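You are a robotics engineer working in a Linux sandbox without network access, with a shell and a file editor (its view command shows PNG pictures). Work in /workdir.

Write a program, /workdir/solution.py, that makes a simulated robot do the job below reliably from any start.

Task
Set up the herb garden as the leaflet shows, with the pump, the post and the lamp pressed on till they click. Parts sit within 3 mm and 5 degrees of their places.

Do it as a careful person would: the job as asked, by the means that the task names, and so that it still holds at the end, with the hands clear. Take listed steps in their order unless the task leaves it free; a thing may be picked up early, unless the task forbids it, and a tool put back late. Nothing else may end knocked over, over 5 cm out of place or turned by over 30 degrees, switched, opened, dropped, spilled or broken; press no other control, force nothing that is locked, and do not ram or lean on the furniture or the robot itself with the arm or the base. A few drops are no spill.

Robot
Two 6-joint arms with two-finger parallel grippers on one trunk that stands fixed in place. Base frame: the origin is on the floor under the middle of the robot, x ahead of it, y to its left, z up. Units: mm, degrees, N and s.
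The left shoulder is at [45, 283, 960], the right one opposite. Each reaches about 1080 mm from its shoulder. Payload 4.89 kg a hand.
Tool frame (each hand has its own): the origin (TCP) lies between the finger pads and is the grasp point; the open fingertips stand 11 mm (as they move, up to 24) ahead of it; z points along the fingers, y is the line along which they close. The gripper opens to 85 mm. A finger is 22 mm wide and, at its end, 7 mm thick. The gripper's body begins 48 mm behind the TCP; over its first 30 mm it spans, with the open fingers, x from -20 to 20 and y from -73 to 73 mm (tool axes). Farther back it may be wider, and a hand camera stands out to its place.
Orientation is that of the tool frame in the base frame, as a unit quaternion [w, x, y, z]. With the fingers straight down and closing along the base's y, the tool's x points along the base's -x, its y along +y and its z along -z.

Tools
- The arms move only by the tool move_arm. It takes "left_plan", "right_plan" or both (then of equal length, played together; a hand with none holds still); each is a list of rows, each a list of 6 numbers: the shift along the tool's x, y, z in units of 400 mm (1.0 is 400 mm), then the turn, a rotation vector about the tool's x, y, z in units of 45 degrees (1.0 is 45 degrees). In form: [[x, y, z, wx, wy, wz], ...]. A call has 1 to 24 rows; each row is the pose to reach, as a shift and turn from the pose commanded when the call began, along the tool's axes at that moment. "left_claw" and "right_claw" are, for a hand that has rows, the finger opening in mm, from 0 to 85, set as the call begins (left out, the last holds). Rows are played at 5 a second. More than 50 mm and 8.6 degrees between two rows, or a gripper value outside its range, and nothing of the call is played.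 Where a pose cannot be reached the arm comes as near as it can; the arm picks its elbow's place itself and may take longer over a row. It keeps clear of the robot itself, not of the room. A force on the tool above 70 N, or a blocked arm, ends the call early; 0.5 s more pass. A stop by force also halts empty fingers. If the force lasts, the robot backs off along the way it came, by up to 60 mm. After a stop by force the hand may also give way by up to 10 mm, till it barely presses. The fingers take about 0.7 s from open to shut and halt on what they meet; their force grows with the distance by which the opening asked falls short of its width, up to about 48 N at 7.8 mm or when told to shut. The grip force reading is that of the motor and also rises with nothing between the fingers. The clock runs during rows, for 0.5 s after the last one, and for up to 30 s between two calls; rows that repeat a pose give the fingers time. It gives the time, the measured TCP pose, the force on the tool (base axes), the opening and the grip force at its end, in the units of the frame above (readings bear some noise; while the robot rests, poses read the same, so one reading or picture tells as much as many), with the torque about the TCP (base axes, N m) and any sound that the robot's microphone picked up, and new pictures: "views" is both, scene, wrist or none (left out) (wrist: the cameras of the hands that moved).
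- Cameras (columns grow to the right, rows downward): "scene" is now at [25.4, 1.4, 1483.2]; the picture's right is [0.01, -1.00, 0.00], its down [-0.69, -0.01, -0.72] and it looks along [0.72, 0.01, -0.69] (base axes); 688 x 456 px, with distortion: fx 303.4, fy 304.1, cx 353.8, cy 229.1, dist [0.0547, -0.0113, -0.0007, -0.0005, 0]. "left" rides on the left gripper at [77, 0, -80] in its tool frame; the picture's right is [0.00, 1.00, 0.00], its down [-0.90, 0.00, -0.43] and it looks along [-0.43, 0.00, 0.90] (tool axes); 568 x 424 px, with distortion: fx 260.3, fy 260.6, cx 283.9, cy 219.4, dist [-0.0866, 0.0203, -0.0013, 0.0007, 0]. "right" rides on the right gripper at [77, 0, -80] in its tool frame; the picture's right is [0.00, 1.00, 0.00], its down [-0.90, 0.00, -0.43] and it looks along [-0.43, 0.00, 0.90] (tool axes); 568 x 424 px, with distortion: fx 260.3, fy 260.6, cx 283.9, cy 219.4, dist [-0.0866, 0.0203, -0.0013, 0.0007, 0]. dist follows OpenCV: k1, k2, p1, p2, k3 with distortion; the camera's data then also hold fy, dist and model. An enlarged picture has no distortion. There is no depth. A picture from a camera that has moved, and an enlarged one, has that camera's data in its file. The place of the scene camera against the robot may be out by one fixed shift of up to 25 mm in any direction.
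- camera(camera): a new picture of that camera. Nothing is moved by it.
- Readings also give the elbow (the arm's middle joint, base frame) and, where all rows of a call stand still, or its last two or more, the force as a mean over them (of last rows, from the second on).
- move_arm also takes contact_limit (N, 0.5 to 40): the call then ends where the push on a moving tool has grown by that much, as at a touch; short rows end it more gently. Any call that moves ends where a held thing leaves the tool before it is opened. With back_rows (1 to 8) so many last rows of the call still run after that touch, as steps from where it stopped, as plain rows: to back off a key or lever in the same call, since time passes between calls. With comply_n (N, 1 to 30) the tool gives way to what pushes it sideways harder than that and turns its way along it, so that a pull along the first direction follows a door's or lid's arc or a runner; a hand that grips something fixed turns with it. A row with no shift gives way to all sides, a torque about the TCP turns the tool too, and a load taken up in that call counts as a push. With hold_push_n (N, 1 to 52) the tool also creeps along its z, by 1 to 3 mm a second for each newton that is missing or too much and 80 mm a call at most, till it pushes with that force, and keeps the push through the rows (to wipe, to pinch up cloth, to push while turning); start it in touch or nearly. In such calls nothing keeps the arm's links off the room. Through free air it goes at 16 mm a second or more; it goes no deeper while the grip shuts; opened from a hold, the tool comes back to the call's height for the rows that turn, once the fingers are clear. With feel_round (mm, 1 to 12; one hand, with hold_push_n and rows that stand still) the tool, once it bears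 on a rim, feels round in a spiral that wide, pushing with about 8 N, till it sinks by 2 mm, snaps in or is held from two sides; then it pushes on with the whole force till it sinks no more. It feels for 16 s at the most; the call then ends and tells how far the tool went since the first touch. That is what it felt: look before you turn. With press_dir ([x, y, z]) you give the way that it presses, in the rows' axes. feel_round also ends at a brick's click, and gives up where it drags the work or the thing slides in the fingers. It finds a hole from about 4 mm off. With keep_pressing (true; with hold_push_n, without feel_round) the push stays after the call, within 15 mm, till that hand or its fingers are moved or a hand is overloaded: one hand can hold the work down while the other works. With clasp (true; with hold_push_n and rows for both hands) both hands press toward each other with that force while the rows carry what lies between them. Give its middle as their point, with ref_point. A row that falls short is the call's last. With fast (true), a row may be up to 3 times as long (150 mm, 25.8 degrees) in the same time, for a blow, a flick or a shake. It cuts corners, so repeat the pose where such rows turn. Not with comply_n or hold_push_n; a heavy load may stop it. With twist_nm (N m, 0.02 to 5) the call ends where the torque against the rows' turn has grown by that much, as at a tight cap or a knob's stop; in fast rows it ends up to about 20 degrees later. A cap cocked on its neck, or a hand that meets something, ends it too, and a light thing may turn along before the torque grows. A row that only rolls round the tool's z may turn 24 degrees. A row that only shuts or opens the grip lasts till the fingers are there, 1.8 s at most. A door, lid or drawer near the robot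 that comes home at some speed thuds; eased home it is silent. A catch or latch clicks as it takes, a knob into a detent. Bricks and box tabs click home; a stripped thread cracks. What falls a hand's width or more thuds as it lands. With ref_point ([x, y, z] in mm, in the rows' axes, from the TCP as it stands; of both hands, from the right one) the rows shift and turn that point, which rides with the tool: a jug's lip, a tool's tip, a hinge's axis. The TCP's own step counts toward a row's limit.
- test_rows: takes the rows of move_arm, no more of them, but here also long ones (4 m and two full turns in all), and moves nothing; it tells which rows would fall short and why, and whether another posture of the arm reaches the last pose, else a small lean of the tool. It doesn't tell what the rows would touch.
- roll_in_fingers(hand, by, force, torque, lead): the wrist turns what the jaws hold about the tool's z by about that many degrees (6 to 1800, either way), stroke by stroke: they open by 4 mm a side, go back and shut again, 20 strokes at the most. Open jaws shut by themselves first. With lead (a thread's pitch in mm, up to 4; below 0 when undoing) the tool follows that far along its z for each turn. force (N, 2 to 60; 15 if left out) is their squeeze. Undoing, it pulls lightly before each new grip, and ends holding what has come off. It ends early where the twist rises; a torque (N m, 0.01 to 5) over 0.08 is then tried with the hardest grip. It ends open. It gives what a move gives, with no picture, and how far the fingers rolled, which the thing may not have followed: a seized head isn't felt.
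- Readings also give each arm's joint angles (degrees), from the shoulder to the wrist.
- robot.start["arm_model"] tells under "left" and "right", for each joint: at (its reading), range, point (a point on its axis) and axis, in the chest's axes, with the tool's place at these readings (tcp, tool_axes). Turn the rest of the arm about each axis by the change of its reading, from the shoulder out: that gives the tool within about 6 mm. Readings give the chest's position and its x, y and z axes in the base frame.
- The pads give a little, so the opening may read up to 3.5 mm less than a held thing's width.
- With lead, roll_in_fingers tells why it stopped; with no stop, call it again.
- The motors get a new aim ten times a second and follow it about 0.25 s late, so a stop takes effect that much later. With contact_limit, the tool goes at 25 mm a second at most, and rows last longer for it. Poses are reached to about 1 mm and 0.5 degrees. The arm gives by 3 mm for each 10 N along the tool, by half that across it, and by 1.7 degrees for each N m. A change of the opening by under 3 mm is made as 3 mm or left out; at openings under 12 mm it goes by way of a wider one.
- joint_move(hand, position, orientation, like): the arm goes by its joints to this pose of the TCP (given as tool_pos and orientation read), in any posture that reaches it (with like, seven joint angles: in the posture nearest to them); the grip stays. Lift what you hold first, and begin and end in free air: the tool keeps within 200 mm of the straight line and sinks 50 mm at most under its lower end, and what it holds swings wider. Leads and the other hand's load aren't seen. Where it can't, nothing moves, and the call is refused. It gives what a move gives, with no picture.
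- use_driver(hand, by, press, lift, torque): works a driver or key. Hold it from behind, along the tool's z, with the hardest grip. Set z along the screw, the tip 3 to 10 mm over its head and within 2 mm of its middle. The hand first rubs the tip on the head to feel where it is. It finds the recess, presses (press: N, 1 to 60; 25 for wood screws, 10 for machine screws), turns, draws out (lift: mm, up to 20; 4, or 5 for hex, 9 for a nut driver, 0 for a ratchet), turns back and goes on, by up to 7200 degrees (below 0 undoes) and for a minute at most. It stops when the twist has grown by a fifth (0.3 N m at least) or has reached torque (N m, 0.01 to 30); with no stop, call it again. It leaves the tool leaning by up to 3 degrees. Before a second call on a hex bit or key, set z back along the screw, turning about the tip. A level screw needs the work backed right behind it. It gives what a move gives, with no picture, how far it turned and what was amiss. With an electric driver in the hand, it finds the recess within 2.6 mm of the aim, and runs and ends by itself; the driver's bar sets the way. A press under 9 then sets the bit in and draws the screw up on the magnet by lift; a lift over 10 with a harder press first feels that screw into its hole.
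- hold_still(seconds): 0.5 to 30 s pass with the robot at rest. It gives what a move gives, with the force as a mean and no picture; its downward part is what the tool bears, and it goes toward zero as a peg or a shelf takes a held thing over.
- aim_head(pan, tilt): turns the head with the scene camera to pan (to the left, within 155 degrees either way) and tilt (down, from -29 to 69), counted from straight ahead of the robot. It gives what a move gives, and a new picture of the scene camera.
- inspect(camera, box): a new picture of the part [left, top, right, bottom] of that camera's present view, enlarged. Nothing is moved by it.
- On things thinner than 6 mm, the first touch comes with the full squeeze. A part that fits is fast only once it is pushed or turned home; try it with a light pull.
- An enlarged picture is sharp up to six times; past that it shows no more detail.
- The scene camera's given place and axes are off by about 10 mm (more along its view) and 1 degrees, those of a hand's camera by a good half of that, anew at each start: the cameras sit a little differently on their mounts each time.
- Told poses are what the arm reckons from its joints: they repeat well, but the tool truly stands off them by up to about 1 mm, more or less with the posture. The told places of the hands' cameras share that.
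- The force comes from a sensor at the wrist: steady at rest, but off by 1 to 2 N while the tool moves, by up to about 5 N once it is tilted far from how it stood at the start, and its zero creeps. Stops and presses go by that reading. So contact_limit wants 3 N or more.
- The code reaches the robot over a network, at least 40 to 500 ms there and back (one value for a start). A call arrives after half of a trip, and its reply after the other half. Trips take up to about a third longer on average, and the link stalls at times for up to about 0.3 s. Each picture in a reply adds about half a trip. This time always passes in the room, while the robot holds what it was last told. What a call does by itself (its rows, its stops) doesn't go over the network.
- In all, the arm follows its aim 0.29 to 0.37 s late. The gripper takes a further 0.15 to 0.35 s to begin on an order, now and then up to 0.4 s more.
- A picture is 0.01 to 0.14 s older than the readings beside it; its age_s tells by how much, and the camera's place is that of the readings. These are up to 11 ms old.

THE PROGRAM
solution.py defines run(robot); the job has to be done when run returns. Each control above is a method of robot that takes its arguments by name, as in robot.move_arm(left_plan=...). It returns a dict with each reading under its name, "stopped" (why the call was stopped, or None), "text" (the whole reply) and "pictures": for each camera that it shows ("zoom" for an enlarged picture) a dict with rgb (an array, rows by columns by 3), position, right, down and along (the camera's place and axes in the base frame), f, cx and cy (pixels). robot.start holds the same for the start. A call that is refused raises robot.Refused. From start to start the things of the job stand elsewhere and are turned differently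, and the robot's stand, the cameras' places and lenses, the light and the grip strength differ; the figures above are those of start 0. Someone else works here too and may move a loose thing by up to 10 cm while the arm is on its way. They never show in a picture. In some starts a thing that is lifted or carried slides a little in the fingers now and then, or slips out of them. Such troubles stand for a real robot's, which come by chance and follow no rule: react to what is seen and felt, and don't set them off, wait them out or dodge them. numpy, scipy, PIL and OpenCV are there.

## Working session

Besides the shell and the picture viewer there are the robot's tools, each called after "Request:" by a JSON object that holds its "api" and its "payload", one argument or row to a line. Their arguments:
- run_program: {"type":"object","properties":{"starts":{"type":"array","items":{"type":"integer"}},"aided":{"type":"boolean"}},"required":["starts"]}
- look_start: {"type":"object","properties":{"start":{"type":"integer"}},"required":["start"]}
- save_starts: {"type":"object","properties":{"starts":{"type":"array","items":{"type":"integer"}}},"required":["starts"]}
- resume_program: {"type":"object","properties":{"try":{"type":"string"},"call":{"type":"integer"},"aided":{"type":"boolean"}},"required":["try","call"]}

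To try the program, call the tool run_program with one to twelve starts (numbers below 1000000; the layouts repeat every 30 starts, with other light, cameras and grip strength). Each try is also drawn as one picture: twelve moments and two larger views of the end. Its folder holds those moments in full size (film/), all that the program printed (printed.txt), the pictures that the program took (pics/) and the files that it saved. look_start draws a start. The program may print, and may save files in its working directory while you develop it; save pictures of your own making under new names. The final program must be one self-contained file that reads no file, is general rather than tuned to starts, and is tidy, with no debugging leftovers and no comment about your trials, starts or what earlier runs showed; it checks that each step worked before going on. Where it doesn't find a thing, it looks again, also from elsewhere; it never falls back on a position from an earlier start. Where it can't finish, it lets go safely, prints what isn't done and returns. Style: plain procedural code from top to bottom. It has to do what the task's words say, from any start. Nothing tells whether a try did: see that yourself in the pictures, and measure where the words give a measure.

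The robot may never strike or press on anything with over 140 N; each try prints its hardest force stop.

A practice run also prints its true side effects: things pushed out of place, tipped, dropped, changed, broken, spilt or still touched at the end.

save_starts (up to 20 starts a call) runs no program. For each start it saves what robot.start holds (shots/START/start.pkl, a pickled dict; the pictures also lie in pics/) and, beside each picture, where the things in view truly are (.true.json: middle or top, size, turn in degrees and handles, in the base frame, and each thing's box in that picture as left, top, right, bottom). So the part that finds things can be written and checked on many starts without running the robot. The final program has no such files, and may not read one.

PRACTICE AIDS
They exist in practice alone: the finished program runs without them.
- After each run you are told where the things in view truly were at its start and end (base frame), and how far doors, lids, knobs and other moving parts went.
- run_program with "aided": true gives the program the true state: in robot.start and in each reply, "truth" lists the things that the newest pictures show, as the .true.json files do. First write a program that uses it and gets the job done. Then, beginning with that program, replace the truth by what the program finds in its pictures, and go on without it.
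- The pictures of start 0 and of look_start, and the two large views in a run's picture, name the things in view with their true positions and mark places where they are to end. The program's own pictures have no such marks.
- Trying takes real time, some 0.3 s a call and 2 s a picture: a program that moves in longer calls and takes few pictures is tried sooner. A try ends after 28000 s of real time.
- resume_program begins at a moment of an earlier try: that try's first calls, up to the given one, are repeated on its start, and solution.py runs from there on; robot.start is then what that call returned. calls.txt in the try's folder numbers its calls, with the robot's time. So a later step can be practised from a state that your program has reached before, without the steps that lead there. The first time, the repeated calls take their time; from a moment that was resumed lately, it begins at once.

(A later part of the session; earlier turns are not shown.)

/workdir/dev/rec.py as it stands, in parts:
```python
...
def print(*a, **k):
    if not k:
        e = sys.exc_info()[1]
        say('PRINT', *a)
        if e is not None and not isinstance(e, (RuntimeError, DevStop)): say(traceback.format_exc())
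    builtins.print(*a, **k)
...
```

Request:
{"api": "run_program", "payload": {
  "starts": [180,181,182,183,184,185,186,187,188,189,190,191]
}}

```text
start 180: the program ran to its end; ended at 895 s after 367 calls; force stops 0; side effects: none; picture: runs/036_start180/film.png
truly, at the start (base frame, mm): garden tank middle [845.0, 36.0, 777.0], turned 75.0 degrees; planting deck middle [694.0, 370.0, 756.0], turned -90.0 degrees; green pod basket middle [674.0, -124.0, 759.0], turned 80.0 degrees; peat plug middle [730.0, -172.0, 767.0], turned -90.0 degrees; pod dome middle [792.0, -172.0, 765.0], turned -90.0 degrees; green pod basket middle [607.0, -215.0, 759.0], turned 178.0 degrees; peat plug middle [730.0, -226.0, 767.0], turned -90.0 degrees; pod dome middle [616.0, -334.0, 747.0], turned -91.0 degrees; green pod basket middle [675.0, -334.0, 764.0], turned -90.0 degrees; peat plug middle [730.0, -280.0, 767.0], turned -90.0 degrees; pod dome middle [792.0, -280.0, 765.0], turned -90.0 degrees; yellow pod basket middle [675.0, -226.0, 764.0], turned -90.0 degrees; peat plug middle [730.0, -334.0, 767.0], turned -90.0 degrees; pod dome middle [954.0, -253.0, 747.0], turned 38.0 degrees; yellow pod basket middle [646.0, -438.0, 759.0], turned -36.0 degrees; peat plug middle [730.0, -388.0, 767.0], turned -90.0 degrees
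truly, at the end (base frame, mm): garden tank middle [824.0, 31.0, 777.0], turned 90.0 degrees; planting deck middle [838.0, 30.0, 831.0], turned 90.0 degrees; green pod basket middle [814.0, 115.0, 810.0], turned 98.0 degrees; peat plug middle [864.0, -12.0, 817.0], turned 165.0 degrees; pod dome middle [814.0, 30.0, 846.0], turned -90.0 degrees; green pod basket middle [814.0, 31.0, 810.0], turned -165.0 degrees; peat plug middle [864.0, 73.0, 817.0], turned 165.0 degrees; pod dome middle [814.0, 115.0, 846.0], turned -61.0 degrees; green pod basket middle [813.0, -55.0, 810.0], turned -75.0 degrees; peat plug middle [815.0, 115.0, 817.0], turned 165.0 degrees; pod dome middle [864.0, 72.0, 846.0], turned -61.0 degrees; yellow pod basket middle [864.0, 72.0, 810.0], turned 135.0 degrees; peat plug middle [813.0, -54.0, 817.0], turned -75.0 degrees; pod dome middle [814.0, -55.0, 846.0], turned 53.0 degrees; yellow pod basket middle [863.0, -12.0, 810.0], turned -7.0 degrees; peat plug middle [814.0, 31.0, 817.0], turned -61.0 degrees
The herb garden is set up.

start 181: the program ran to its end; ended at 1122 s after 484 calls; force stops 0; side effects: none; picture: runs/036_start181/film.png
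truly, at the start (base frame, mm): garden tank middle [808.0, 33.0, 777.0], turned 14.0 degrees; planting deck middle [701.0, 362.0, 756.0], turned 107.0 degrees; green pod basket middle [675.0, -172.0, 764.0], turned -90.0 degrees; peat plug middle [686.0, -128.0, 762.0], turned 105.0 degrees; pod dome middle [792.0, -172.0, 765.0], turned -90.0 degrees; green pod basket middle [675.0, -280.0, 764.0], turned -90.0 degrees; peat plug middle [613.0, -353.0, 762.0], turned -24.0 degrees; pod dome middle [921.0, -227.0, 747.0], turned 131.0 degrees; green pod basket middle [675.0, -334.0, 764.0], turned -90.0 degrees; peat plug middle [730.0, -280.0, 767.0], turned -90.0 degrees; pod dome middle [603.0, -189.0, 747.0], turned -82.0 degrees; yellow pod basket middle [675.0, -226.0, 764.0], turned -90.0 degrees; peat plug middle [730.0, -334.0, 767.0], turned -90.0 degrees; pod dome middle [792.0, -334.0, 765.0], turned -90.0 degrees; yellow pod basket middle [644.0, -434.0, 759.0], turned 61.0 degrees; peat plug middle [730.0, -388.0, 767.0], turned -90.0 degrees
truly, at the end (base frame, mm): garden tank middle [806.0, 32.0, 777.0], turned 13.0 degrees; planting deck middle [809.0, 19.0, 831.0], turned 13.0 degrees; green pod basket middle [887.0, 62.0, 810.0], turned 117.0 degrees; peat plug middle [886.0, 62.0, 817.0], turned 118.0 degrees; pod dome middle [803.0, 43.0, 846.0], turned -47.0 degrees; green pod basket middle [804.0, 43.0, 810.0], turned -63.0 degrees; peat plug middle [721.0, 24.0, 817.0], turned 7.0 degrees; pod dome middle [773.0, -15.0, 846.0], turned 144.0 degrees; green pod basket middle [721.0, 24.0, 810.0], turned -61.0 degrees; peat plug middle [856.0, 3.0, 817.0], turned 178.0 degrees; pod dome middle [721.0, 23.0, 846.0], turned -68.0 degrees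; yellow pod basket middle [856.0, 3.0, 810.0], turned -78.0 degrees; peat plug middle [804.0, 43.0, 817.0], turned -62.0 degrees; pod dome middle [886.0, 62.0, 846.0], turned -62.0 degrees; yellow pod basket middle [773.0, -16.0, 810.0], turned 88.0 degrees; peat plug middle [773.0, -16.0, 817.0], turned -62.0 degrees
Trying again, as the left hand does not get hold of the dome
The herb garden is set up.

start 182: the program ran to its end; ended at 969 s after 430 calls; force stops 0; side effects: none; picture: runs/036_start182/film.png
truly, at the start (base frame, mm): garden tank middle [770.0, 14.0, 777.0], turned 8.0 degrees; planting deck middle [708.0, 363.0, 756.0], turned -90.0 degrees; green pod basket middle [633.0, -145.0, 759.0], turned 68.0 degrees; peat plug middle [753.0, -126.0, 762.0], turned -2.0 degrees; pod dome middle [792.0, -172.0, 765.0], turned -90.0 degrees; green pod basket middle [675.0, -280.0, 764.0], turned -90.0 degrees; peat plug middle [730.0, -226.0, 767.0], turned -90.0 degrees; pod dome middle [792.0, -226.0, 765.0], turned -90.0 degrees; green pod basket middle [608.0, -371.0, 759.0], turned 18.0 degrees; peat plug middle [730.0, -280.0, 767.0], turned -90.0 degrees; pod dome middle [792.0, -280.0, 765.0], turned -90.0 degrees; yellow pod basket middle [624.0, -217.0, 759.0], turned 125.0 degrees; peat plug middle [952.0, -245.0, 762.0], turned 42.0 degrees; pod dome middle [792.0, -334.0, 765.0], turned -90.0 degrees; yellow pod basket middle [661.0, -451.0, 759.0], turned 121.0 degrees; peat plug middle [730.0, -388.0, 767.0], turned -90.0 degrees
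truly, at the end (base frame, mm): garden tank middle [767.0, 13.0, 777.0], turned 7.0 degrees; planting deck middle [769.0, -1.0, 831.0], turned 7.0 degrees; green pod basket middle [765.0, 23.0, 810.0], turned 104.0 degrees; peat plug middle [813.0, -22.0, 817.0], turned 82.0 degrees; pod dome middle [605.0, 10.0, 747.0], turned -139.0 degrees; green pod basket middle [683.0, 12.0, 810.0], turned -89.0 degrees; peat plug middle [730.0, -32.0, 817.0], turned -84.0 degrees; pod dome middle [764.0, 23.0, 846.0], turned -69.0 degrees; green pod basket middle [850.0, 33.0, 810.0], turned -89.0 degrees; peat plug middle [765.0, 24.0, 817.0], turned -69.0 degrees; pod dome middle [850.0, 34.0, 846.0], turned -68.0 degrees; yellow pod basket middle [729.0, -32.0, 810.0], turned 123.0 degrees; peat plug middle [850.0, 33.0, 817.0], turned 63.0 degrees; pod dome middle [844.0, -6.0, 849.0], turned 134.0 degrees; yellow pod basket middle [813.0, -22.0, 810.0], turned -120.0 degrees; peat plug middle [683.0, 12.0, 817.0], turned -74.0 degrees
Trying again, as the green does not go into its place
The herb garden is set up.

start 183: the program ran to its end; ended at 1012 s after 391 calls; force stops 0; side effects: none; picture: runs/036_start183/film.png
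truly, at the start (base frame, mm): garden tank middle [723.0, 79.0, 777.0], turned -175.0 degrees; planting deck middle [689.0, 404.0, 756.0], turned -88.0 degrees; green pod basket middle [799.0, -421.0, 759.0], turned 120.0 degrees; peat plug middle [627.0, -117.0, 762.0], turned 73.0 degrees; pod dome middle [743.0, -123.0, 765.0], turned -176.0 degrees; green pod basket middle [624.0, -268.0, 759.0], turned 65.0 degrees; peat plug middle [628.0, -316.0, 762.0], turned -176.0 degrees; pod dome middle [853.0, -158.0, 765.0], turned -3.0 degrees; green pod basket middle [675.0, -284.0, 764.0], turned -90.0 degrees; peat plug middle [612.0, -209.0, 762.0], turned -43.0 degrees; pod dome middle [930.0, -162.0, 747.0], turned 70.0 degrees; yellow pod basket middle [675.0, -176.0, 764.0], turned -90.0 degrees; peat plug middle [730.0, -284.0, 767.0], turned -90.0 degrees; pod dome middle [792.0, -284.0, 765.0], turned -90.0 degrees; yellow pod basket middle [675.0, -338.0, 764.0], turned -90.0 degrees; peat plug middle [730.0, -338.0, 767.0], turned -90.0 degrees
truly, at the end (base frame, mm): garden tank middle [721.0, 77.0, 777.0], turned -176.0 degrees; planting deck middle [720.0, 90.0, 831.0], turned -176.0 degrees; green pod basket middle [807.0, 73.0, 810.0], turned 155.0 degrees; peat plug middle [675.0, 113.0, 817.0], turned 91.0 degrees; pod dome middle [723.0, 67.0, 846.0], turned -142.0 degrees; green pod basket middle [723.0, 66.0, 810.0], turned 55.0 degrees; peat plug middle [807.0, 73.0, 817.0], turned -140.0 degrees; pod dome middle [761.0, 119.0, 846.0], turned 20.0 degrees; green pod basket middle [638.0, 60.0, 810.0], turned -57.0 degrees; peat plug middle [723.0, 66.0, 817.0], turned -23.0 degrees; pod dome middle [807.0, 73.0, 846.0], turned 89.0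 degrees; yellow pod basket middle [761.0, 119.0, 810.0], turned -163.0 degrees; peat plug middle [761.0, 119.0, 817.0], turned -161.0 degrees; pod dome middle [638.0, 60.0, 846.0], turned -56.0 degrees; yellow pod basket middle [675.0, 112.0, 810.0], turned -55.0 degrees; peat plug middle [638.0, 61.0, 817.0], turned -56.0 degrees
The herb garden is set up.

start 184: the program ran to its end; ended at 926 s after 414 calls; force stops 0; side effects: none; picture: runs/036_start184/film.png
truly, at the start (base frame, mm): garden tank middle [791.0, -6.0, 777.0], turned -178.0 degrees; planting deck middle [723.0, 266.0, 756.0], turned -76.0 degrees; green pod basket middle [660.0, -177.0, 759.0], turned -36.0 degrees; peat plug middle [730.0, -222.0, 767.0], turned -90.0 degrees; pod dome middle [792.0, -222.0, 765.0], turned -90.0 degrees; green pod basket middle [608.0, -318.0, 759.0], turned -120.0 degrees; peat plug middle [730.0, -276.0, 767.0], turned -90.0 degrees; pod dome middle [792.0, -276.0, 765.0], turned -90.0 degrees; green pod basket middle [675.0, -384.0, 764.0], turned -90.0 degrees; peat plug middle [730.0, -330.0, 767.0], turned -90.0 degrees; pod dome middle [670.0, -297.0, 765.0], turned 171.0 degrees; yellow pod basket middle [617.0, -377.0, 759.0], turned 176.0 degrees; peat plug middle [608.0, -261.0, 762.0], turned 10.0 degrees; pod dome middle [746.0, -411.0, 765.0], turned 179.0 degrees; yellow pod basket middle [675.0, -438.0, 764.0], turned -90.0 degrees; peat plug middle [687.0, -488.0, 762.0], turned 146.0 degrees
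truly, at the end (base frame, mm): garden tank middle [712.0, -42.0, 777.0], turned -178.0 degrees; planting deck middle [711.0, -28.0, 831.0], turned -178.0 degrees; green pod basket middle [797.0, -49.0, 810.0], turned -34.0 degrees; peat plug middle [753.0, -1.0, 817.0], turned -74.0 degrees; pod dome middle [797.0, -49.0, 846.0], turned -73.0 degrees; green pod basket middle [712.0, -53.0, 810.0], turned -72.0 degrees; peat plug middle [627.0, -55.0, 817.0], turned -73.0 degrees; pod dome middle [627.0, -56.0, 846.0], turned -73.0 degrees; green pod basket middle [627.0, -55.0, 810.0], turned -57.0 degrees; peat plug middle [712.0, -52.0, 817.0], turned -73.0 degrees; pod dome middle [752.0, -1.0, 846.0], turned -173.0 degrees; yellow pod basket middle [753.0, -1.0, 810.0], turned -154.0 degrees; peat plug middle [797.0, -49.0, 817.0], turned 38.0 degrees; pod dome middle [712.0, -53.0, 846.0], turned -119.0 degrees; yellow pod basket middle [668.0, -4.0, 810.0], turned -56.0 degrees; peat plug middle [667.0, -5.0, 817.0], turned -160.0 degrees
The herb garden is set up.

start 185: the program ran to its end; ended at 980 s after 378 calls; force stops 0; side effects: none; picture: runs/036_start185/film.png
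truly, at the start (base frame, mm): garden tank middle [827.0, 8.0, 777.0], turned 7.0 degrees; planting deck middle [674.0, 349.0, 756.0], turned -90.0 degrees; green pod basket middle [675.0, -172.0, 764.0], turned -90.0 degrees; peat plug middle [671.0, -125.0, 762.0], turned -57.0 degrees; pod dome middle [792.0, -172.0, 765.0], turned -90.0 degrees; green pod basket middle [610.0, -191.0, 759.0], turned 118.0 degrees; peat plug middle [730.0, -226.0, 767.0], turned -90.0 degrees; pod dome middle [957.0, -240.0, 747.0], turned -72.0 degrees; green pod basket middle [613.0, -298.0, 759.0], turned -55.0 degrees; peat plug middle [730.0, -280.0, 767.0], turned -90.0 degrees; pod dome middle [792.0, -280.0, 765.0], turned -90.0 degrees; yellow pod basket middle [603.0, -360.0, 759.0], turned -48.0 degrees; peat plug middle [675.0, -334.0, 767.0], turned 96.0 degrees; pod dome middle [726.0, -362.0, 765.0], turned -85.0 degrees; yellow pod basket middle [701.0, -434.0, 759.0], turned -72.0 degrees; peat plug middle [642.0, -438.0, 762.0], turned -157.0 degrees
truly, at the end (base frame, mm): garden tank middle [827.0, 8.0, 777.0], turned 9.0 degrees; planting deck middle [829.0, -6.0, 831.0], turned 9.0 degrees; green pod basket middle [908.0, 31.0, 810.0], turned -78.0 degrees; peat plug middle [875.0, -24.0, 817.0], turned -176.0 degrees; pod dome middle [825.0, 17.0, 846.0], turned -52.0 degrees; green pod basket middle [825.0, 18.0, 810.0], turned 159.0 degrees; peat plug middle [791.0, -38.0, 817.0], turned -81.0 degrees; pod dome middle [741.0, 6.0, 846.0], turned -49.0 degrees; green pod basket middle [741.0, 6.0, 810.0], turned -32.0 degrees; peat plug middle [825.0, 17.0, 817.0], turned -66.0 degrees; pod dome middle [908.0, 31.0, 846.0], turned -66.0 degrees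; yellow pod basket middle [791.0, -37.0, 810.0], turned -28.0 degrees; peat plug middle [909.0, 32.0, 817.0], turned -7.0 degrees; pod dome middle [791.0, -37.0, 846.0], turned -61.0 degrees; yellow pod basket middle [875.0, -24.0, 810.0], turned -34.0 degrees; peat plug middle [741.0, 7.0, 817.0], turned -111.0 degrees
The herb garden is set up.

start 186: the program ran to its end; ended at 964 s after 391 calls; force stops 0; side effects: none; picture: runs/036_start186/film.png
truly, at the start (base frame, mm): garden tank middle [769.0, 29.0, 777.0], turned -82.0 degrees; planting deck middle [692.0, 395.0, 756.0], turned -92.0 degrees; green pod basket middle [611.0, -204.0, 743.0], turned 67.0 degrees; peat plug middle [730.0, -172.0, 767.0], turned -90.0 degrees; pod dome middle [830.0, -155.0, 765.0], turned -90.0 degrees; green pod basket middle [675.0, -280.0, 764.0], turned -90.0 degrees; peat plug middle [604.0, -235.0, 762.0], turned -69.0 degrees; pod dome middle [609.0, -295.0, 747.0], turned 115.0 degrees; green pod basket middle [675.0, -334.0, 764.0], turned -90.0 degrees; peat plug middle [932.0, -222.0, 762.0], turned 44.0 degrees; pod dome middle [741.0, -246.0, 765.0], turned 77.0 degrees; yellow pod basket middle [675.0, -226.0, 764.0], turned -90.0 degrees; peat plug middle [606.0, -364.0, 762.0], turned -120.0 degrees; pod dome middle [792.0, -334.0, 765.0], turned -90.0 degrees; yellow pod basket middle [706.0, -438.0, 759.0], turned -145.0 degrees; peat plug middle [625.0, -423.0, 762.0], turned -90.0 degrees
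truly, at the end (base frame, mm): garden tank middle [767.0, 26.0, 777.0], turned -81.0 degrees; planting deck middle [753.0, 24.0, 831.0], turned -81.0 degrees; green pod basket middle [790.0, -57.0, 810.0], turned -100.0 degrees; peat plug middle [734.0, -23.0, 817.0], turned -81.0 degrees; pod dome middle [777.0, 28.0, 846.0], turned -81.0 degrees; green pod basket middle [777.0, 27.0, 810.0], turned -82.0 degrees; peat plug middle [720.0, 62.0, 817.0], turned -52.0 degrees; pod dome middle [764.0, 111.0, 846.0], turned 139.0 degrees; green pod basket middle [764.0, 112.0, 810.0], turned -51.0 degrees; peat plug middle [765.0, 112.0, 817.0], turned 69.0 degrees; pod dome middle [789.0, -57.0, 846.0], turned 85.0 degrees; yellow pod basket middle [734.0, -22.0, 810.0], turned -81.0 degrees; peat plug middle [790.0, -57.0, 817.0], turned -96.0 degrees; pod dome middle [733.0, -22.0, 846.0], turned -66.0 degrees; yellow pod basket middle [720.0, 62.0, 810.0], turned -106.0 degrees; peat plug middle [777.0, 27.0, 817.0], turned -51.0 degrees
The herb garden is set up.

start 187: the program ran to its end; ended at 1015 s after 417 calls; force stops 0; side effects: none; picture: runs/036_start187/film.png
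truly, at the start (base frame, mm): garden tank middle [764.0, 62.0, 777.0], turned 21.0 degrees; planting deck middle [729.0, 396.0, 756.0], turned -81.0 degrees; green pod basket middle [675.0, -122.0, 764.0], turned -90.0 degrees; peat plug middle [730.0, -122.0, 767.0], turned -90.0 degrees; pod dome middle [792.0, -122.0, 765.0], turned -90.0 degrees; green pod basket middle [607.0, -185.0, 759.0], turned -16.0 degrees; peat plug middle [730.0, -176.0, 767.0], turned -90.0 degrees; pod dome middle [792.0, -176.0, 765.0], turned -90.0 degrees; green pod basket middle [604.0, -248.0, 759.0], turned 66.0 degrees; peat plug middle [730.0, -230.0, 767.0], turned -90.0 degrees; pod dome middle [873.0, -168.0, 765.0], turned 124.0 degrees; yellow pod basket middle [941.0, -143.0, 759.0], turned -161.0 degrees; peat plug middle [730.0, -284.0, 767.0], turned -90.0 degrees; pod dome middle [603.0, -315.0, 747.0], turned -36.0 degrees; yellow pod basket middle [675.0, -338.0, 764.0], turned -90.0 degrees; peat plug middle [663.0, -387.0, 762.0], turned 99.0 degrees
truly, at the end (base frame, mm): garden tank middle [765.0, 62.0, 777.0], turned 21.0 degrees; planting deck middle [770.0, 48.0, 831.0], turned 21.0 degrees; green pod basket middle [841.0, 101.0, 810.0], turned -86.0 degrees; peat plug middle [818.0, 39.0, 817.0], turned -174.0 degrees; pod dome middle [739.0, 10.0, 846.0], turned -85.0 degrees; green pod basket middle [681.0, 41.0, 810.0], turned 2.0 degrees; peat plug middle [739.0, 10.0, 817.0], turned -70.0 degrees; pod dome middle [762.0, 72.0, 846.0], turned -70.0 degrees; green pod basket middle [761.0, 71.0, 810.0], turned 133.0 degrees; peat plug middle [841.0, 101.0, 817.0], turned 140.0 degrees; pod dome middle [681.0, 41.0, 846.0], turned 143.0 degrees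; yellow pod basket middle [739.0, 10.0, 810.0], turned -143.0 degrees; peat plug middle [762.0, 72.0, 817.0], turned -70.0 degrees; pod dome middle [841.0, 101.0, 846.0], turned -1.0 degrees; yellow pod basket middle [818.0, 39.0, 810.0], turned -143.0 degrees; peat plug middle [682.0, 41.0, 817.0], turned 130.0 degrees
The herb garden is set up.

start 188: the program ran to its end; ended at 940 s after 384 calls; force stops 0; side effects: none; picture: runs/036_start188/film.png
truly, at the start (base frame, mm): garden tank middle [840.0, 2.0, 777.0], turned 0.0 degrees; planting deck middle [745.0, 330.0, 756.0], turned -99.0 degrees; green pod basket middle [725.0, -222.0, 764.0], turned -90.0 degrees; peat plug middle [703.0, -149.0, 762.0], turned 161.0 degrees; pod dome middle [842.0, -222.0, 765.0], turned -90.0 degrees; green pod basket middle [725.0, -330.0, 764.0], turned -90.0 degrees; peat plug middle [676.0, -414.0, 762.0], turned -127.0 degrees; pod dome middle [842.0, -276.0, 765.0], turned -90.0 degrees; green pod basket middle [725.0, -384.0, 764.0], turned -90.0 degrees; peat plug middle [780.0, -330.0, 767.0], turned -90.0 degrees; pod dome middle [783.0, -390.0, 765.0], turned -74.0 degrees; yellow pod basket middle [655.0, -250.0, 759.0], turned -132.0 degrees; peat plug middle [662.0, -321.0, 762.0], turned 67.0 degrees; pod dome middle [986.0, -296.0, 747.0], turned 136.0 degrees; yellow pod basket middle [718.0, -487.0, 759.0], turned 155.0 degrees; peat plug middle [891.0, -484.0, 762.0], turned -51.0 degrees
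truly, at the end (base frame, mm): garden tank middle [840.0, 2.0, 777.0], turned 0.0 degrees; planting deck middle [840.0, -12.0, 831.0], turned 0.0 degrees; green pod basket middle [840.0, 13.0, 810.0], turned -165.0 degrees; peat plug middle [925.0, 14.0, 817.0], turned 158.0 degrees; pod dome middle [755.0, 13.0, 846.0], turned -75.0 degrees; green pod basket middle [925.0, 13.0, 810.0], turned 150.0 degrees; peat plug middle [840.0, 13.0, 817.0], turned -91.0 degrees; pod dome middle [840.0, 13.0, 846.0], turned -45.0 degrees; green pod basket middle [754.0, 13.0, 810.0], turned -59.0 degrees; peat plug middle [797.0, -37.0, 817.0], turned -75.0 degrees; pod dome middle [925.0, 13.0, 846.0], turned -178.0 degrees; yellow pod basket middle [796.0, -37.0, 810.0], turned -117.0 degrees; peat plug middle [755.0, 13.0, 817.0], turned 101.0 degrees; pod dome middle [796.0, -37.0, 846.0], turned 152.0 degrees; yellow pod basket middle [882.0, -37.0, 810.0], turned -173.0 degrees; peat plug middle [882.0, -37.0, 817.0], turned -25.0 degrees
The herb garden is set up.

start 189: the program ran to its end; ended at 876 s after 358 calls; force stops 0; side effects: none; picture: runs/036_start189/film.png
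truly, at the start (base frame, mm): garden tank middle [718.0, 33.0, 777.0], turned 127.0 degrees; planting deck middle [728.0, 380.0, 756.0], turned -85.0 degrees; green pod basket middle [675.0, -172.0, 764.0], turned -90.0 degrees; peat plug middle [730.0, -172.0, 767.0], turned -90.0 degrees; pod dome middle [868.0, -417.0, 765.0], turned 139.0 degrees; green pod basket middle [675.0, -280.0, 764.0], turned -90.0 degrees; peat plug middle [730.0, -226.0, 767.0], turned -90.0 degrees; pod dome middle [792.0, -226.0, 765.0], turned -90.0 degrees; green pod basket middle [611.0, -303.0, 759.0], turned -22.0 degrees; peat plug middle [628.0, -220.0, 762.0], turned 100.0 degrees; pod dome middle [922.0, -191.0, 747.0], turned -153.0 degrees; yellow pod basket middle [675.0, -226.0, 764.0], turned -90.0 degrees; peat plug middle [730.0, -334.0, 767.0], turned -90.0 degrees; pod dome middle [792.0, -334.0, 765.0], turned -90.0 degrees; yellow pod basket middle [675.0, -388.0, 764.0], turned -90.0 degrees; peat plug middle [748.0, -438.0, 762.0], turned -9.0 degrees
truly, at the end (base frame, mm): garden tank middle [715.0, 33.0, 777.0], turned 127.0 degrees; planting deck middle [727.0, 42.0, 831.0], turned 127.0 degrees; green pod basket middle [656.0, 96.0, 810.0], turned -70.0 degrees; peat plug middle [773.0, 24.0, 817.0], turned -82.0 degrees; pod dome middle [758.0, -41.0, 846.0], turned 160.0 degrees; green pod basket middle [707.0, 27.0, 810.0], turned -70.0 degrees; peat plug middle [723.0, 92.0, 817.0], turned -68.0 degrees; pod dome middle [656.0, 96.0, 846.0], turned -69.0 degrees; green pod basket middle [758.0, -41.0, 810.0], turned -1.0 degrees; peat plug middle [707.0, 27.0, 817.0], turned 130.0 degrees; pod dome middle [707.0, 27.0, 846.0], turned -132.0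 degrees; yellow pod basket middle [722.0, 92.0, 810.0], turned -68.0 degrees; peat plug middle [657.0, 95.0, 817.0], turned -53.0 degrees; pod dome middle [722.0, 91.0, 846.0], turned -53.0 degrees; yellow pod basket middle [773.0, 23.0, 810.0], turned -51.0 degrees; peat plug middle [758.0, -40.0, 817.0], turned 30.0 degrees
The herb garden is set up.

start 190: the program ran to its end; ended at 936 s after 377 calls; force stops 0; side effects: none; picture: runs/036_start190/film.png
truly, at the start (base frame, mm): garden tank middle [903.0, 104.0, 777.0], turned 18.0 degrees; planting deck middle [753.0, 435.0, 756.0], turned -93.0 degrees; green pod basket middle [725.0, -122.0, 764.0], turned -90.0 degrees; peat plug middle [780.0, -122.0, 767.0], turned -90.0 degrees; pod dome middle [842.0, -122.0, 765.0], turned -90.0 degrees; green pod basket middle [958.0, -161.0, 759.0], turned 99.0 degrees; peat plug middle [683.0, -156.0, 762.0], turned 84.0 degrees; pod dome middle [730.0, -214.0, 765.0], turned -74.0 degrees; green pod basket middle [725.0, -284.0, 764.0], turned -90.0 degrees; peat plug middle [780.0, -176.0, 767.0], turned -161.0 degrees; pod dome middle [842.0, -230.0, 765.0], turned -90.0 degrees; yellow pod basket middle [670.0, -264.0, 759.0], turned -173.0 degrees; peat plug middle [780.0, -284.0, 767.0], turned -90.0 degrees; pod dome middle [900.0, -173.0, 765.0], turned -90.0 degrees; yellow pod basket middle [725.0, -338.0, 764.0], turned -90.0 degrees; peat plug middle [676.0, -378.0, 762.0], turned 127.0 degrees
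truly, at the end (base frame, mm): garden tank middle [806.0, 65.0, 777.0], turned 2.0 degrees; planting deck middle [806.0, 51.0, 831.0], turned 2.0 degrees; green pod basket middle [805.0, 74.0, 810.0], turned -45.0 degrees; peat plug middle [890.0, 77.0, 817.0], turned 136.0 degrees; pod dome middle [764.0, 24.0, 846.0], turned -73.0 degrees; green pod basket middle [890.0, 77.0, 810.0], turned 116.0 degrees; peat plug middle [763.0, 24.0, 817.0], turned 106.0 degrees; pod dome middle [849.0, 26.0, 846.0], turned -162.0 degrees; green pod basket middle [721.0, 72.0, 810.0], turned -60.0 degrees; peat plug middle [849.0, 25.0, 817.0], turned 97.0 degrees; pod dome middle [805.0, 74.0, 846.0], turned -44.0 degrees; yellow pod basket middle [764.0, 24.0, 810.0], turned -163.0 degrees; peat plug middle [805.0, 75.0, 817.0], turned -164.0 degrees; pod dome middle [721.0, 71.0, 846.0], turned -69.0 degrees; yellow pod basket middle [849.0, 26.0, 810.0], turned -178.0 degrees; peat plug middle [720.0, 73.0, 817.0], turned 152.0 degrees
The herb garden is set up.

start 191: the program ran to its end; ended at 1019 s after 389 calls; force stops 0; side effects: none; picture: runs/036_start191/film.png
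truly, at the start (base frame, mm): garden tank middle [844.0, 24.0, 777.0], turned 169.0 degrees; planting deck middle [685.0, 389.0, 756.0], turned -89.0 degrees; green pod basket middle [675.0, -172.0, 764.0], turned -90.0 degrees; peat plug middle [730.0, -172.0, 767.0], turned -90.0 degrees; pod dome middle [792.0, -172.0, 765.0], turned -90.0 degrees; green pod basket middle [675.0, -280.0, 764.0], turned -90.0 degrees; peat plug middle [730.0, -226.0, 767.0], turned -90.0 degrees; pod dome middle [792.0, -226.0, 765.0], turned -90.0 degrees; green pod basket middle [605.0, -267.0, 759.0], turned -41.0 degrees; peat plug middle [730.0, -280.0, 767.0], turned -90.0 degrees; pod dome middle [792.0, -280.0, 765.0], turned -90.0 degrees; yellow pod basket middle [913.0, -215.0, 759.0], turned 58.0 degrees; peat plug middle [613.0, -337.0, 762.0], turned -150.0 degrees; pod dome middle [792.0, -334.0, 765.0], turned -90.0 degrees; yellow pod basket middle [685.0, -450.0, 759.0], turned -178.0 degrees; peat plug middle [730.0, -388.0, 767.0], turned -90.0 degrees
truly, at the end (base frame, mm): garden tank middle [761.0, 21.0, 777.0], turned 169.0 degrees; planting deck middle [763.0, 34.0, 831.0], turned 169.0 degrees; green pod basket middle [675.0, 27.0, 810.0], turned -74.0 degrees; peat plug middle [810.0, 51.0, 817.0], turned -176.0 degrees; pod dome middle [842.0, -6.0, 846.0], turned -86.0 degrees; green pod basket middle [758.0, 10.0, 810.0], turned -56.0 degrees; peat plug middle [726.0, 68.0, 817.0], turned -72.0 degrees; pod dome middle [758.0, 11.0, 846.0], turned -86.0 degrees; green pod basket middle [842.0, -6.0, 810.0], turned -111.0 degrees; peat plug middle [758.0, 11.0, 817.0], turned -71.0 degrees; pod dome middle [675.0, 26.0, 846.0], turned -71.0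 degrees; yellow pod basket middle [726.0, 68.0, 810.0], turned 77.0 degrees; peat plug middle [842.0, -5.0, 817.0], turned 138.0 degrees; pod dome middle [810.0, 51.0, 846.0], turned -56.0 degrees; yellow pod basket middle [810.0, 51.0, 810.0], turned -144.0 degrees; peat plug middle [675.0, 27.0, 817.0], turned -57.0 degrees
The herb garden is set up.
```

```bash
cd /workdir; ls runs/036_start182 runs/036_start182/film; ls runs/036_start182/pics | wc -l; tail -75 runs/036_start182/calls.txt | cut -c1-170
```

```text
runs/036_start182:
calls.txt
film
film.png
pics
printed.txt
solution.py

runs/036_start182/film:
00_0s.png
01_25s.png
02_77s.png
03_115s.png
04_185s.png
05_234s.png
06_325s.png
07_407s.png
08_566s.png
09_700s.png
10_918s.png
11_969s.png
212
356 786.0 s move_arm
357 789.1 s move_arm
358 789.2 s inspect
359 792.3 s move_arm
360 792.3 s inspect
361 796.0 s move_arm
362 797.8 s move_arm
363 799.9 s move_arm
364 802.5 s move_arm
365 802.6 s inspect
366 804.4 s move_arm
367 806.0 s move_arm
368 809.4 s move_arm
369 811.5 s move_arm
370 814.1 s move_arm
371 816.2 s move_arm
372 818.4 s move_arm
373 820.3 s move_arm
374 822.3 s move_arm
375 822.4 s inspect
376 827.6 s move_arm
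377 827.6 s inspect
378 832.7 s move_arm
379 833.8 s move_arm
380 833.9 s inspect
381 837.5 s move_arm
382 839.4 s move_arm
383 842.2 s move_arm
384 847.6 s move_arm
385 847.7 s inspect
386 850.3 s inspect
387 853.9 s move_arm
388 855.0 s move_arm
389 859.6 s move_arm
390 861.7 s move_arm
391 863.9 s move_arm
392 866.0 s move_arm
393 868.1 s move_arm
394 871.3 s move_arm
395 872.9 s move_arm
396 872.9 s inspect
397 876.5 s move_arm
398 876.6 s inspect
399 881.0 s move_arm
400 881.0 s inspect
401 886.2 s move_arm
402 889.4 s move_arm
403 889.5 s inspect
404 894.6 s move_arm
405 894.7 s inspect
406 900.3 s move_arm
407 903.8 s move_arm
408 903.9 s inspect
409 907.2 s move_arm
410 907.3 s inspect
411 910.3 s move_arm
412 910.4 s inspect
413 914.1 s move_arm
414 914.2 s inspect
415 917.9 s move_arm
416 919.9 s move_arm
417 922.0 s move_arm
418 926.9 s move_arm
419 927.0 s inspect
420 928.9 s move_arm
421 930.5 s move_arm
422 949.7 s move_arm
423 951.8 s move_arm
424 953.9 s move_arm
425 956.1 s move_arm
426 958.2 s move_arm
427 960.4 s move_arm
428 964.6 s move_arm
429 967.7 s move_arm
430 968.8 s move_arm
```

View /workdir/runs/036_start182/film.png

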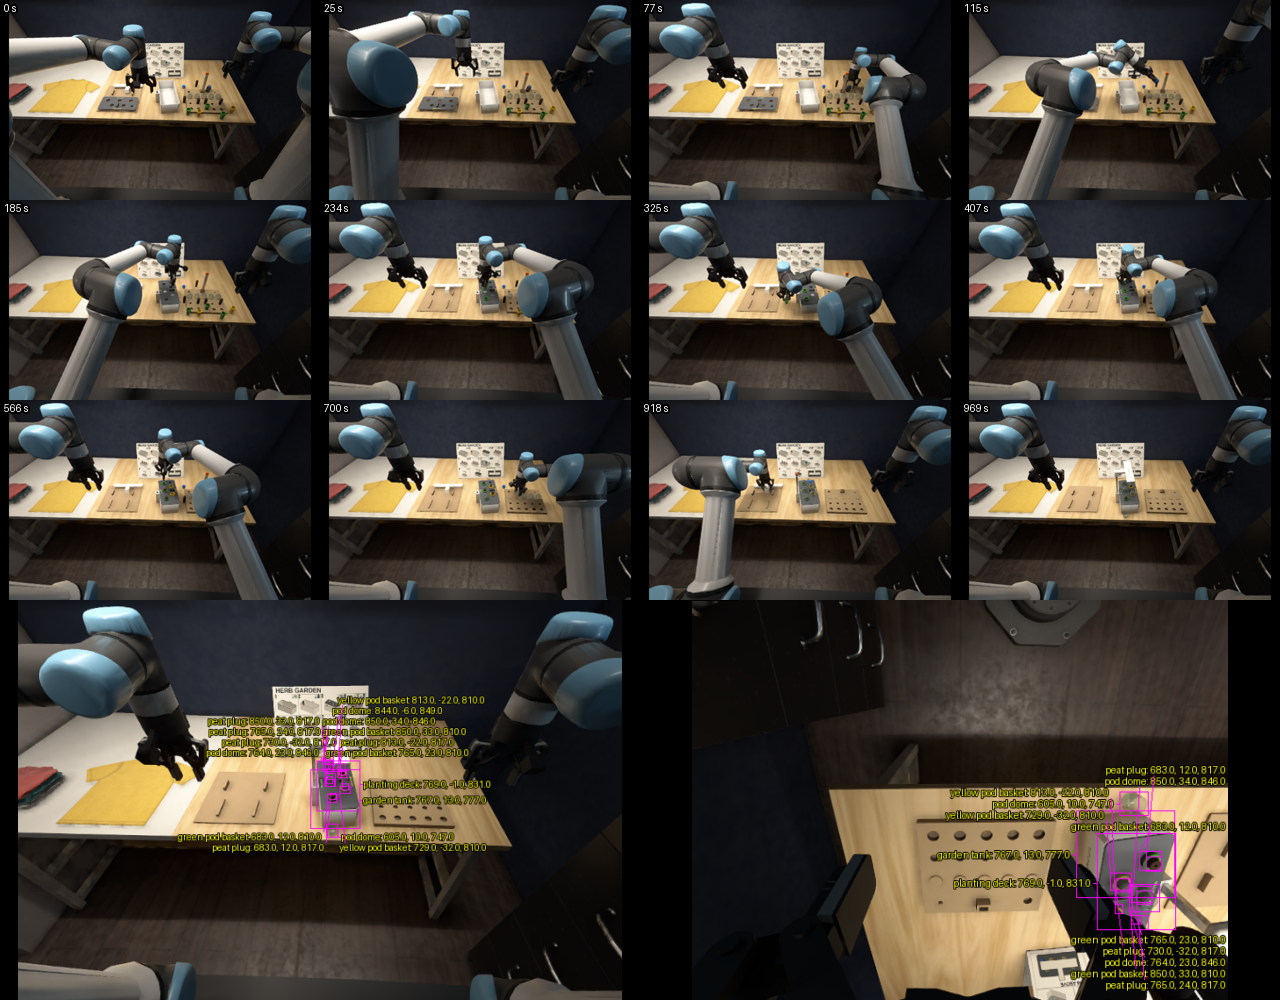

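```bash
cd /workdir; ls runs/036_start182/pics | tail -60 | tr '\n' ' '; cat runs/036_start182/printed.txt; python3 - <<'E'
import glob,cv2,numpy as np
fs=sorted(glob.glob('/workdir/runs/036_start182/pics/*.png'))[-20:]
ims=[cv2.putText(cv2.resize(cv2.imread(f),(400,300)),f.split('/')[-1][:-4],(5,20),0,.6,(0,0,255),2) for f in fs]
cv2.imwrite('/workdir/v/a.png',np.vstack([np.hstack(ims[k:k+4]) for k in range(0,20,4)]))
E
```

```text
354_zoom.json 354_zoom.png 356_zoom.json 356_zoom.png 362_zoom.json 362_zoom.png 366_zoom.json 366_zoom.png 368_zoom.json 368_zoom.png 374_zoom.json 374_zoom.png 378_zoom.json 378_zoom.png 382_zoom.json 382_zoom.png 387_zoom.json 387_zoom.png 391_zoom.json 391_zoom.png 394_zoom.json 394_zoom.png 400_zoom.json 400_zoom.png 404_zoom.json 404_zoom.png 406_zoom.json 406_zoom.png 411_zoom.json 411_zoom.png 421_zoom.json 421_zoom.png 424_zoom.json 424_zoom.png 427_zoom.json 427_zoom.png 432_zoom.json 432_zoom.png 433_zoom.json 433_zoom.png 444_zoom.json 444_zoom.png 446_zoom.json 446_zoom.png 448_zoom.json 448_zoom.png 451_zoom.json 451_zoom.png 453_zoom.json 453_zoom.png 456_zoom.json 456_zoom.png 458_zoom.json 458_zoom.png 460_zoom.json 460_zoom.png 462_zoom.json 462_zoom.png 468_zoom.json 468_zoom.png Trying again, as the green does not go into its place
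The herb garden is set up.
```

View /workdir/v/a.png

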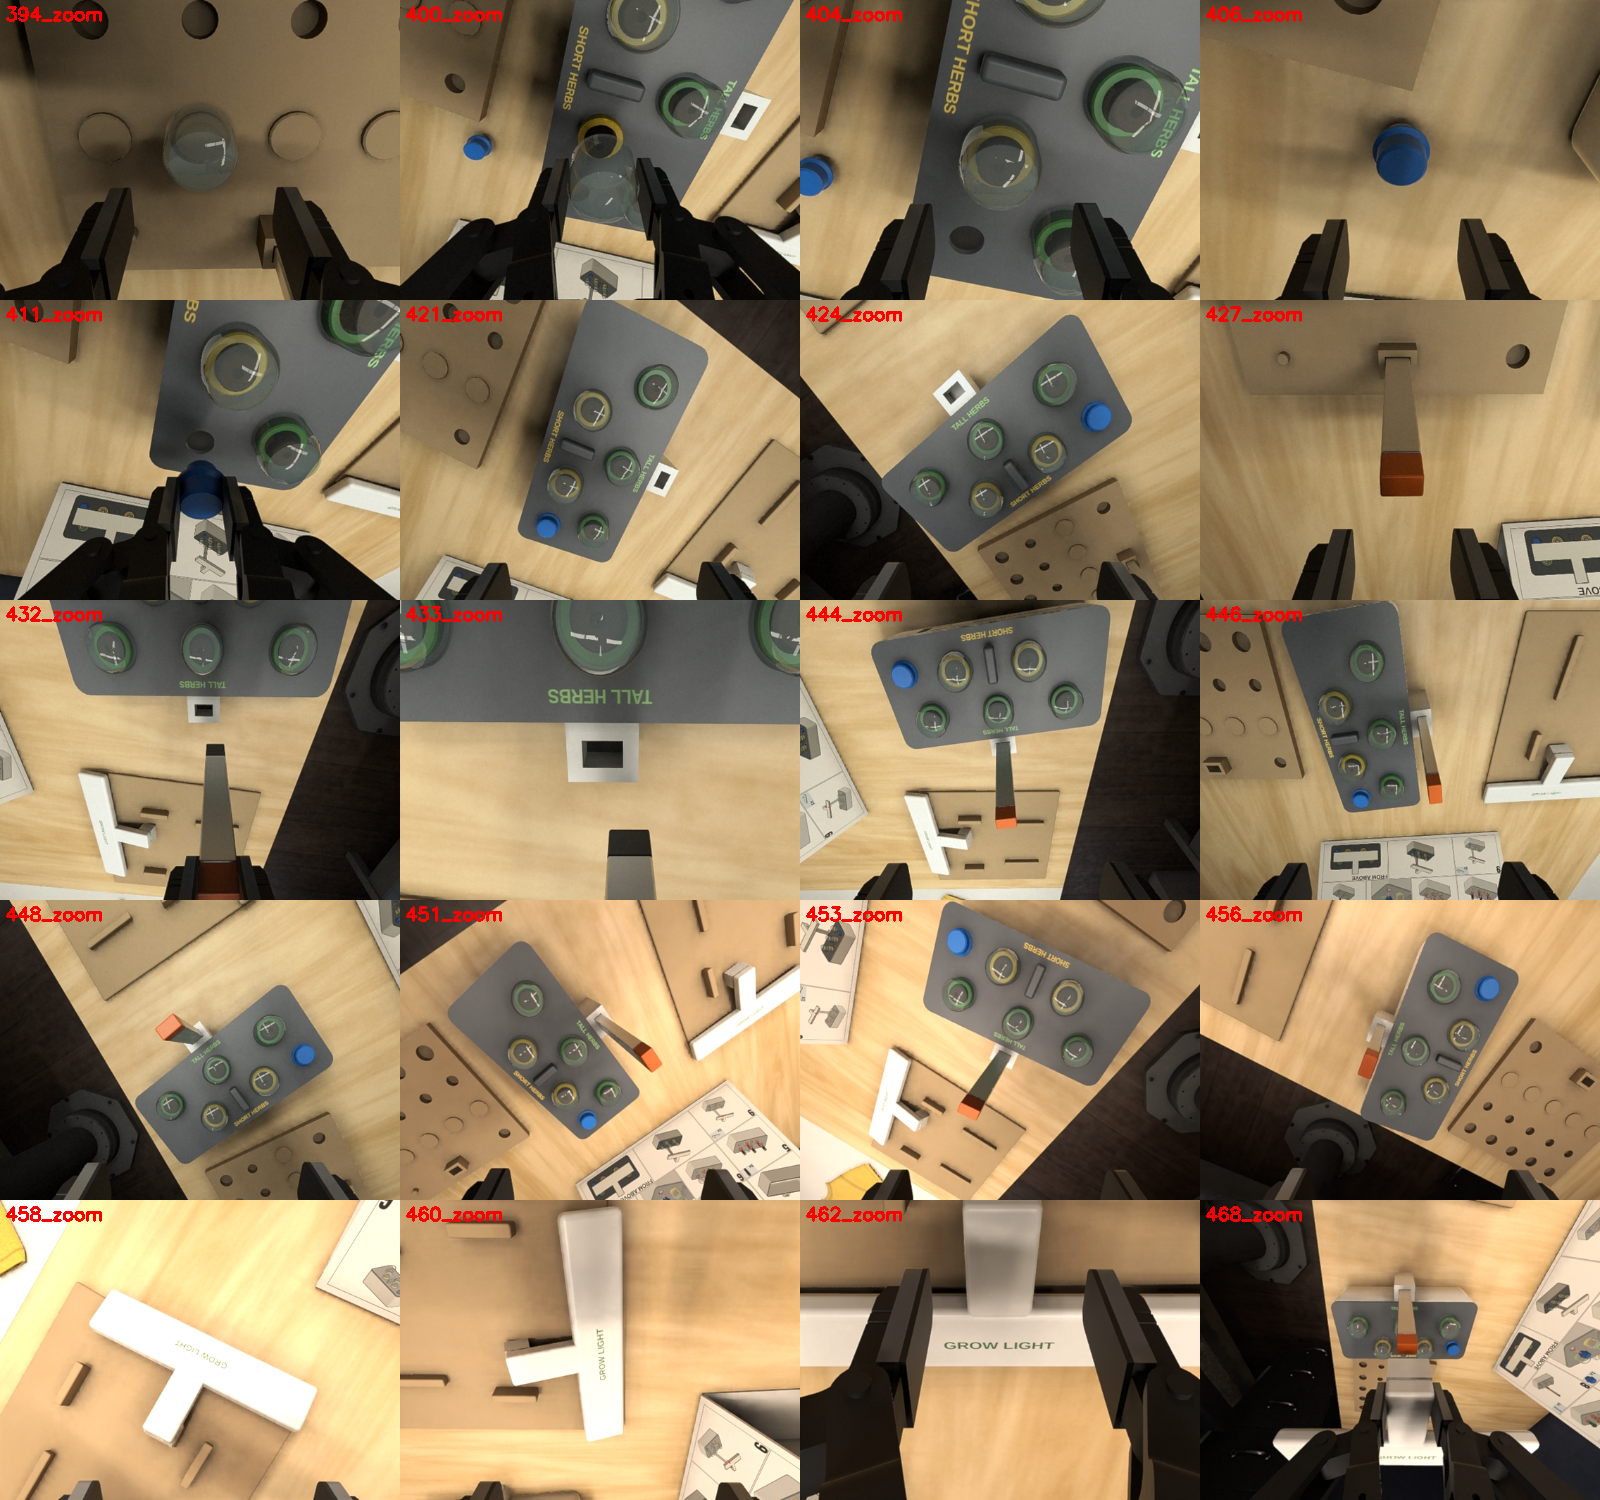

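```bash
cd /workdir; python3 - <<'E'
import glob,cv2,numpy as np
r='/workdir/runs/036_start182/'
a=cv2.imread(r+'film/10_918s.png'); b=cv2.imread(r+'film/11_969s.png'); print(a.shape)
h,w=a.shape[:2]
crop=lambda im: cv2.resize(im[int(.25*h):int(.62*h),int(.45*w):int(.72*w)],(620,560),interpolation=cv2.INTER_CUBIC)
c=cv2.resize(cv2.imread(r+'pics/468_zoom.png'),(750,560),interpolation=cv2.INTER_CUBIC)
cv2.imwrite('/workdir/v/a.png',np.hstack([crop(b),c]))
E
cat runs/036_start182/pics/468_zoom.json; cat dev/rec.py; for r in runs/036_*; do echo -n "${r##*/}: "; tail -14 $r/calls.txt | awk '{if(p) printf "%s%.1f ", ($4=="inspect"?"i":""), $2-p; p=$2}'; echo; done
```

```text
(400, 640, 3)
{"position": [745.2, 167.3, 1121.3], "right": [0.9894, 0.1453, 0.0002], "down": [0.1146, -0.7814, 0.6134], "along": [0.0892, -0.6069, -0.7898], "f": 234.9, "cx": 284.7, "cy": 216.4, "age_s": 0.099}
import pickle, time as _time, traceback
from PIL import Image
np.set_printoptions(precision=1, suppress=True, linewidth=200)
import sys, builtins
class DevStop(BaseException): pass
def print(*a, **k):
    if not k:
        e = sys.exc_info()[1]
        say('PRINT', *a)
        if e is not None and not isinstance(e, (RuntimeError, DevStop)): say(traceback.format_exc())
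    builtins.print(*a, **k)
class Rec:
    def __init__(s, robot):
        s.r = robot; s.start = robot.start; s.Refused = robot.Refused; s.n = globals().get('FIRST', 0); s.last = dict(robot.start)
        s.keep('start', {}, robot.start)
    def keep(s, name, kw, r):
        d = {k: v for k, v in r.items() if k not in('pictures',)}
        d['pictures'] = {c: {a: b for a, b in p.items() if a != 'rgb'} for c, p in (r.get('pictures') or {}).items()}
        for c, p in (r.get('pictures') or {}).items():
            fn = f'p{s.n:03d}_{c}.png'; d['pictures'][c]['file'] = fn
            Image.fromarray(p['rgb']).save(fn, compress_level=1)
        d['state'] = {k: v for k, v in {**s.last, **d}.items() if k.startswith(('left_', 'right_')) or k == 'time'}
        d['first'] = globals().get('FIRST', 0); d['mem'] = (MOUNT, WOOD, THINGS, HELD)
        with open('log.pkl', 'ab') as f: pickle.dump((name, kw, d), f)
        if (r.get('stopped') and 'as much as was asked' not in r['stopped']) or r.get('heard'): say('  !', name, 'stopped=%s' % str(r.get('stopped'))[11:60], [s.last.get(h + '_tool_pos') and np.array(r[h + '_tool_pos']) for h in SIDE if h + '_plan' in kw], 'heard=%s' % r.get('heard'))
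        s.n += 1
    def __getattr__(s, name):
        f = getattr(s.r, name)
        def g(**kw):
            if s.n > LIMIT[0] or sum(TROUBLE) > LIMIT[1]: raise DevStop('dev stop')
            r = f(**kw); s.keep(name, kw, r)
            s.last.update({k: v for k, v in r.items() if k != 'pictures'})
            return r
        return g
DEPTH = [0]; LIMIT = [1100, 5]; TROUBLE = []
def say(*a):
    with open('trace.txt', 'a') as f: print('%3d %4.0f' % (getattr(NOW.get('robot'), 'n', 0), NOW.get('time', 0)), ' ' * DEPTH[0] + ' '.join(map(str, a)), file=f)
def brief(v):
    if isinstance(v, np.ndarray) and v.shape == (4, 4): return '<%.1f %.1f %.1f y%.1f t%.1f>' % (*v[:3, 3], yaw_of(v), angle_between(v[:3, 2], UP))
    if isinstance(v, dict): return 'pic' if 'rgb' in v else v['kind'] + brief(v['pose'])
    if isinstance(v, (list, tuple)): return '[' + ' '.join(map(brief, v[:4])) + ']'
    if isinstance(v, (float, np.floating)): return '%.2f' % v
    return '' if callable(v) else str(v)
def traced(name, enter=True, extra=None):
    f = globals()[name]
    def g(*a, **k):
        if name in ('fit', 'review'): TROUBLE.clear()
        if name == 'search': TROUBLE.append(1)
        if enter: say(name, *map(brief, a))
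        DEPTH[0] += 1
        try: r = f(*a, **k)
        finally: DEPTH[0] -= 1
        if r is not None or extra: say('=' + name, brief(r), extra(*a) if extra else '')
        return r
    globals()[name] = g
def vec(D): return np.r_[D[:3,3],Rotation.from_matrix(D[:3,:3]).as_rotvec(degrees=True)]
def state(hand, *a): return '%s F%s w%.1f g%.0f' % (brief(tool(hand)), np.array(NOW[hand + '_wrist_force']), opening(hand), NOW[hand + '_gripper_force'])
LAST = {}
def keeping(name):
    f = globals()[name]
    def g(*a, **k):
        LAST[name] = f(*a, **k); return LAST[name]
    globals()[name] = g
for _n in ('support', 'belief', 'best_fit', 'refine'): keeping(_n)
for _n in ('fit', 'search', 'pick', 'hand_over', 'insert', 'measure_garden', 'set_down', 'shift_tank'): traced(_n)
for _n in ('choose', 'better_place', 'meeting', 'match_fingers', 'line_up', 'well_held', 'resting_place'): traced(_n, False)
for _n in ('clasp', 'press', 'release', 'tamp'): traced(_n, False, state)
traced('find_large', False, lambda p, k, *a: '%s %s' % (k, brief(LAST['best_fit'])))
traced('list_parts', False, lambda p, k, *a: brief(known(k, fitted=False)))
traced('fit_loose', False, lambda p, t: '%s s%.2f b%.2f' % (brief(t), LAST['support'], LAST.get('belief', 0)))
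traced('fit_garden', False, lambda *a: '%s s%.2f' % (brief(where('tank')), LAST['support']))
traced('fit_seat', False, lambda *a: brief(LAST['best_fit']))
traced('lower', False, state)
traced('deck_sits', False, lambda *a: brief(LAST['best_fit']))
traced('fit_load', False, lambda p, *a: brief(HELD[p['hand']]))
traced('shows', False, lambda p, k, hole: '%s n%d s%.2f %s' % (k, len(p), LAST['support'], vec(inv(place_of(k, hole)) @ LAST['refine'])))
traced('sits', False); traced('review'); traced('astray')
traced('tick_off', False, lambda k, hole, T: 'fit %s %s' % (k, T is not None))
_run = run
def run(robot):
    try: _run(Rec(robot))
    except DevStop: print('dev stop')
    print('cpu %.0f' % _time.process_time())
036_start180: 2.2 5.7 2.8 i0.3 2.1 2.9 2.2 2.2 2.3 2.3 3.6 5.7 1.2 
036_start181: 1.9 2.2 5.6 4.5 i0.2 2.0 2.7 2.1 2.2 2.1 2.2 3.2 3.1 
036_start182: 4.9 i0.1 1.9 1.6 19.2 2.1 2.1 2.2 2.1 2.2 4.2 3.1 1.1 
036_start183: 2.0 2.4 5.4 i0.4 2.2 3.2 2.4 2.3 2.4 2.3 4.2 3.8 1.3 
036_start184: 2.1 5.5 4.7 i0.0 2.0 2.6 2.1 2.0 2.1 2.1 2.1 3.2 3.7 
036_start185: i0.4 2.2 2.0 18.6 2.3 2.3 2.4 2.3 2.4 2.3 3.8 3.6 1.4 
036_start186: 1.9 2.3 5.7 2.3 i0.2 2.1 3.2 2.3 2.2 2.3 2.3 3.3 5.7 
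036_start187: 4.4 i0.2 2.0 3.0 2.1 2.2 2.1 2.2 2.1 2.2 3.9 3.0 1.2 
036_start188: 2.1 2.2 5.1 i0.3 2.1 3.1 2.3 2.3 2.3 2.2 2.3 4.1 3.7 
036_start189: 2.2 5.7 1.8 i0.2 2.0 2.9 2.2 2.3 2.2 2.2 2.2 3.0 5.0 
036_start190: 2.2 4.7 i0.2 2.0 1.8 18.4 2.3 2.2 2.3 2.2 4.1 3.4 1.3 
036_start191: 5.7 1.4 i0.3 2.4 2.7 2.4 2.4 2.5 2.4 2.4 3.9 4.0 1.4 
```

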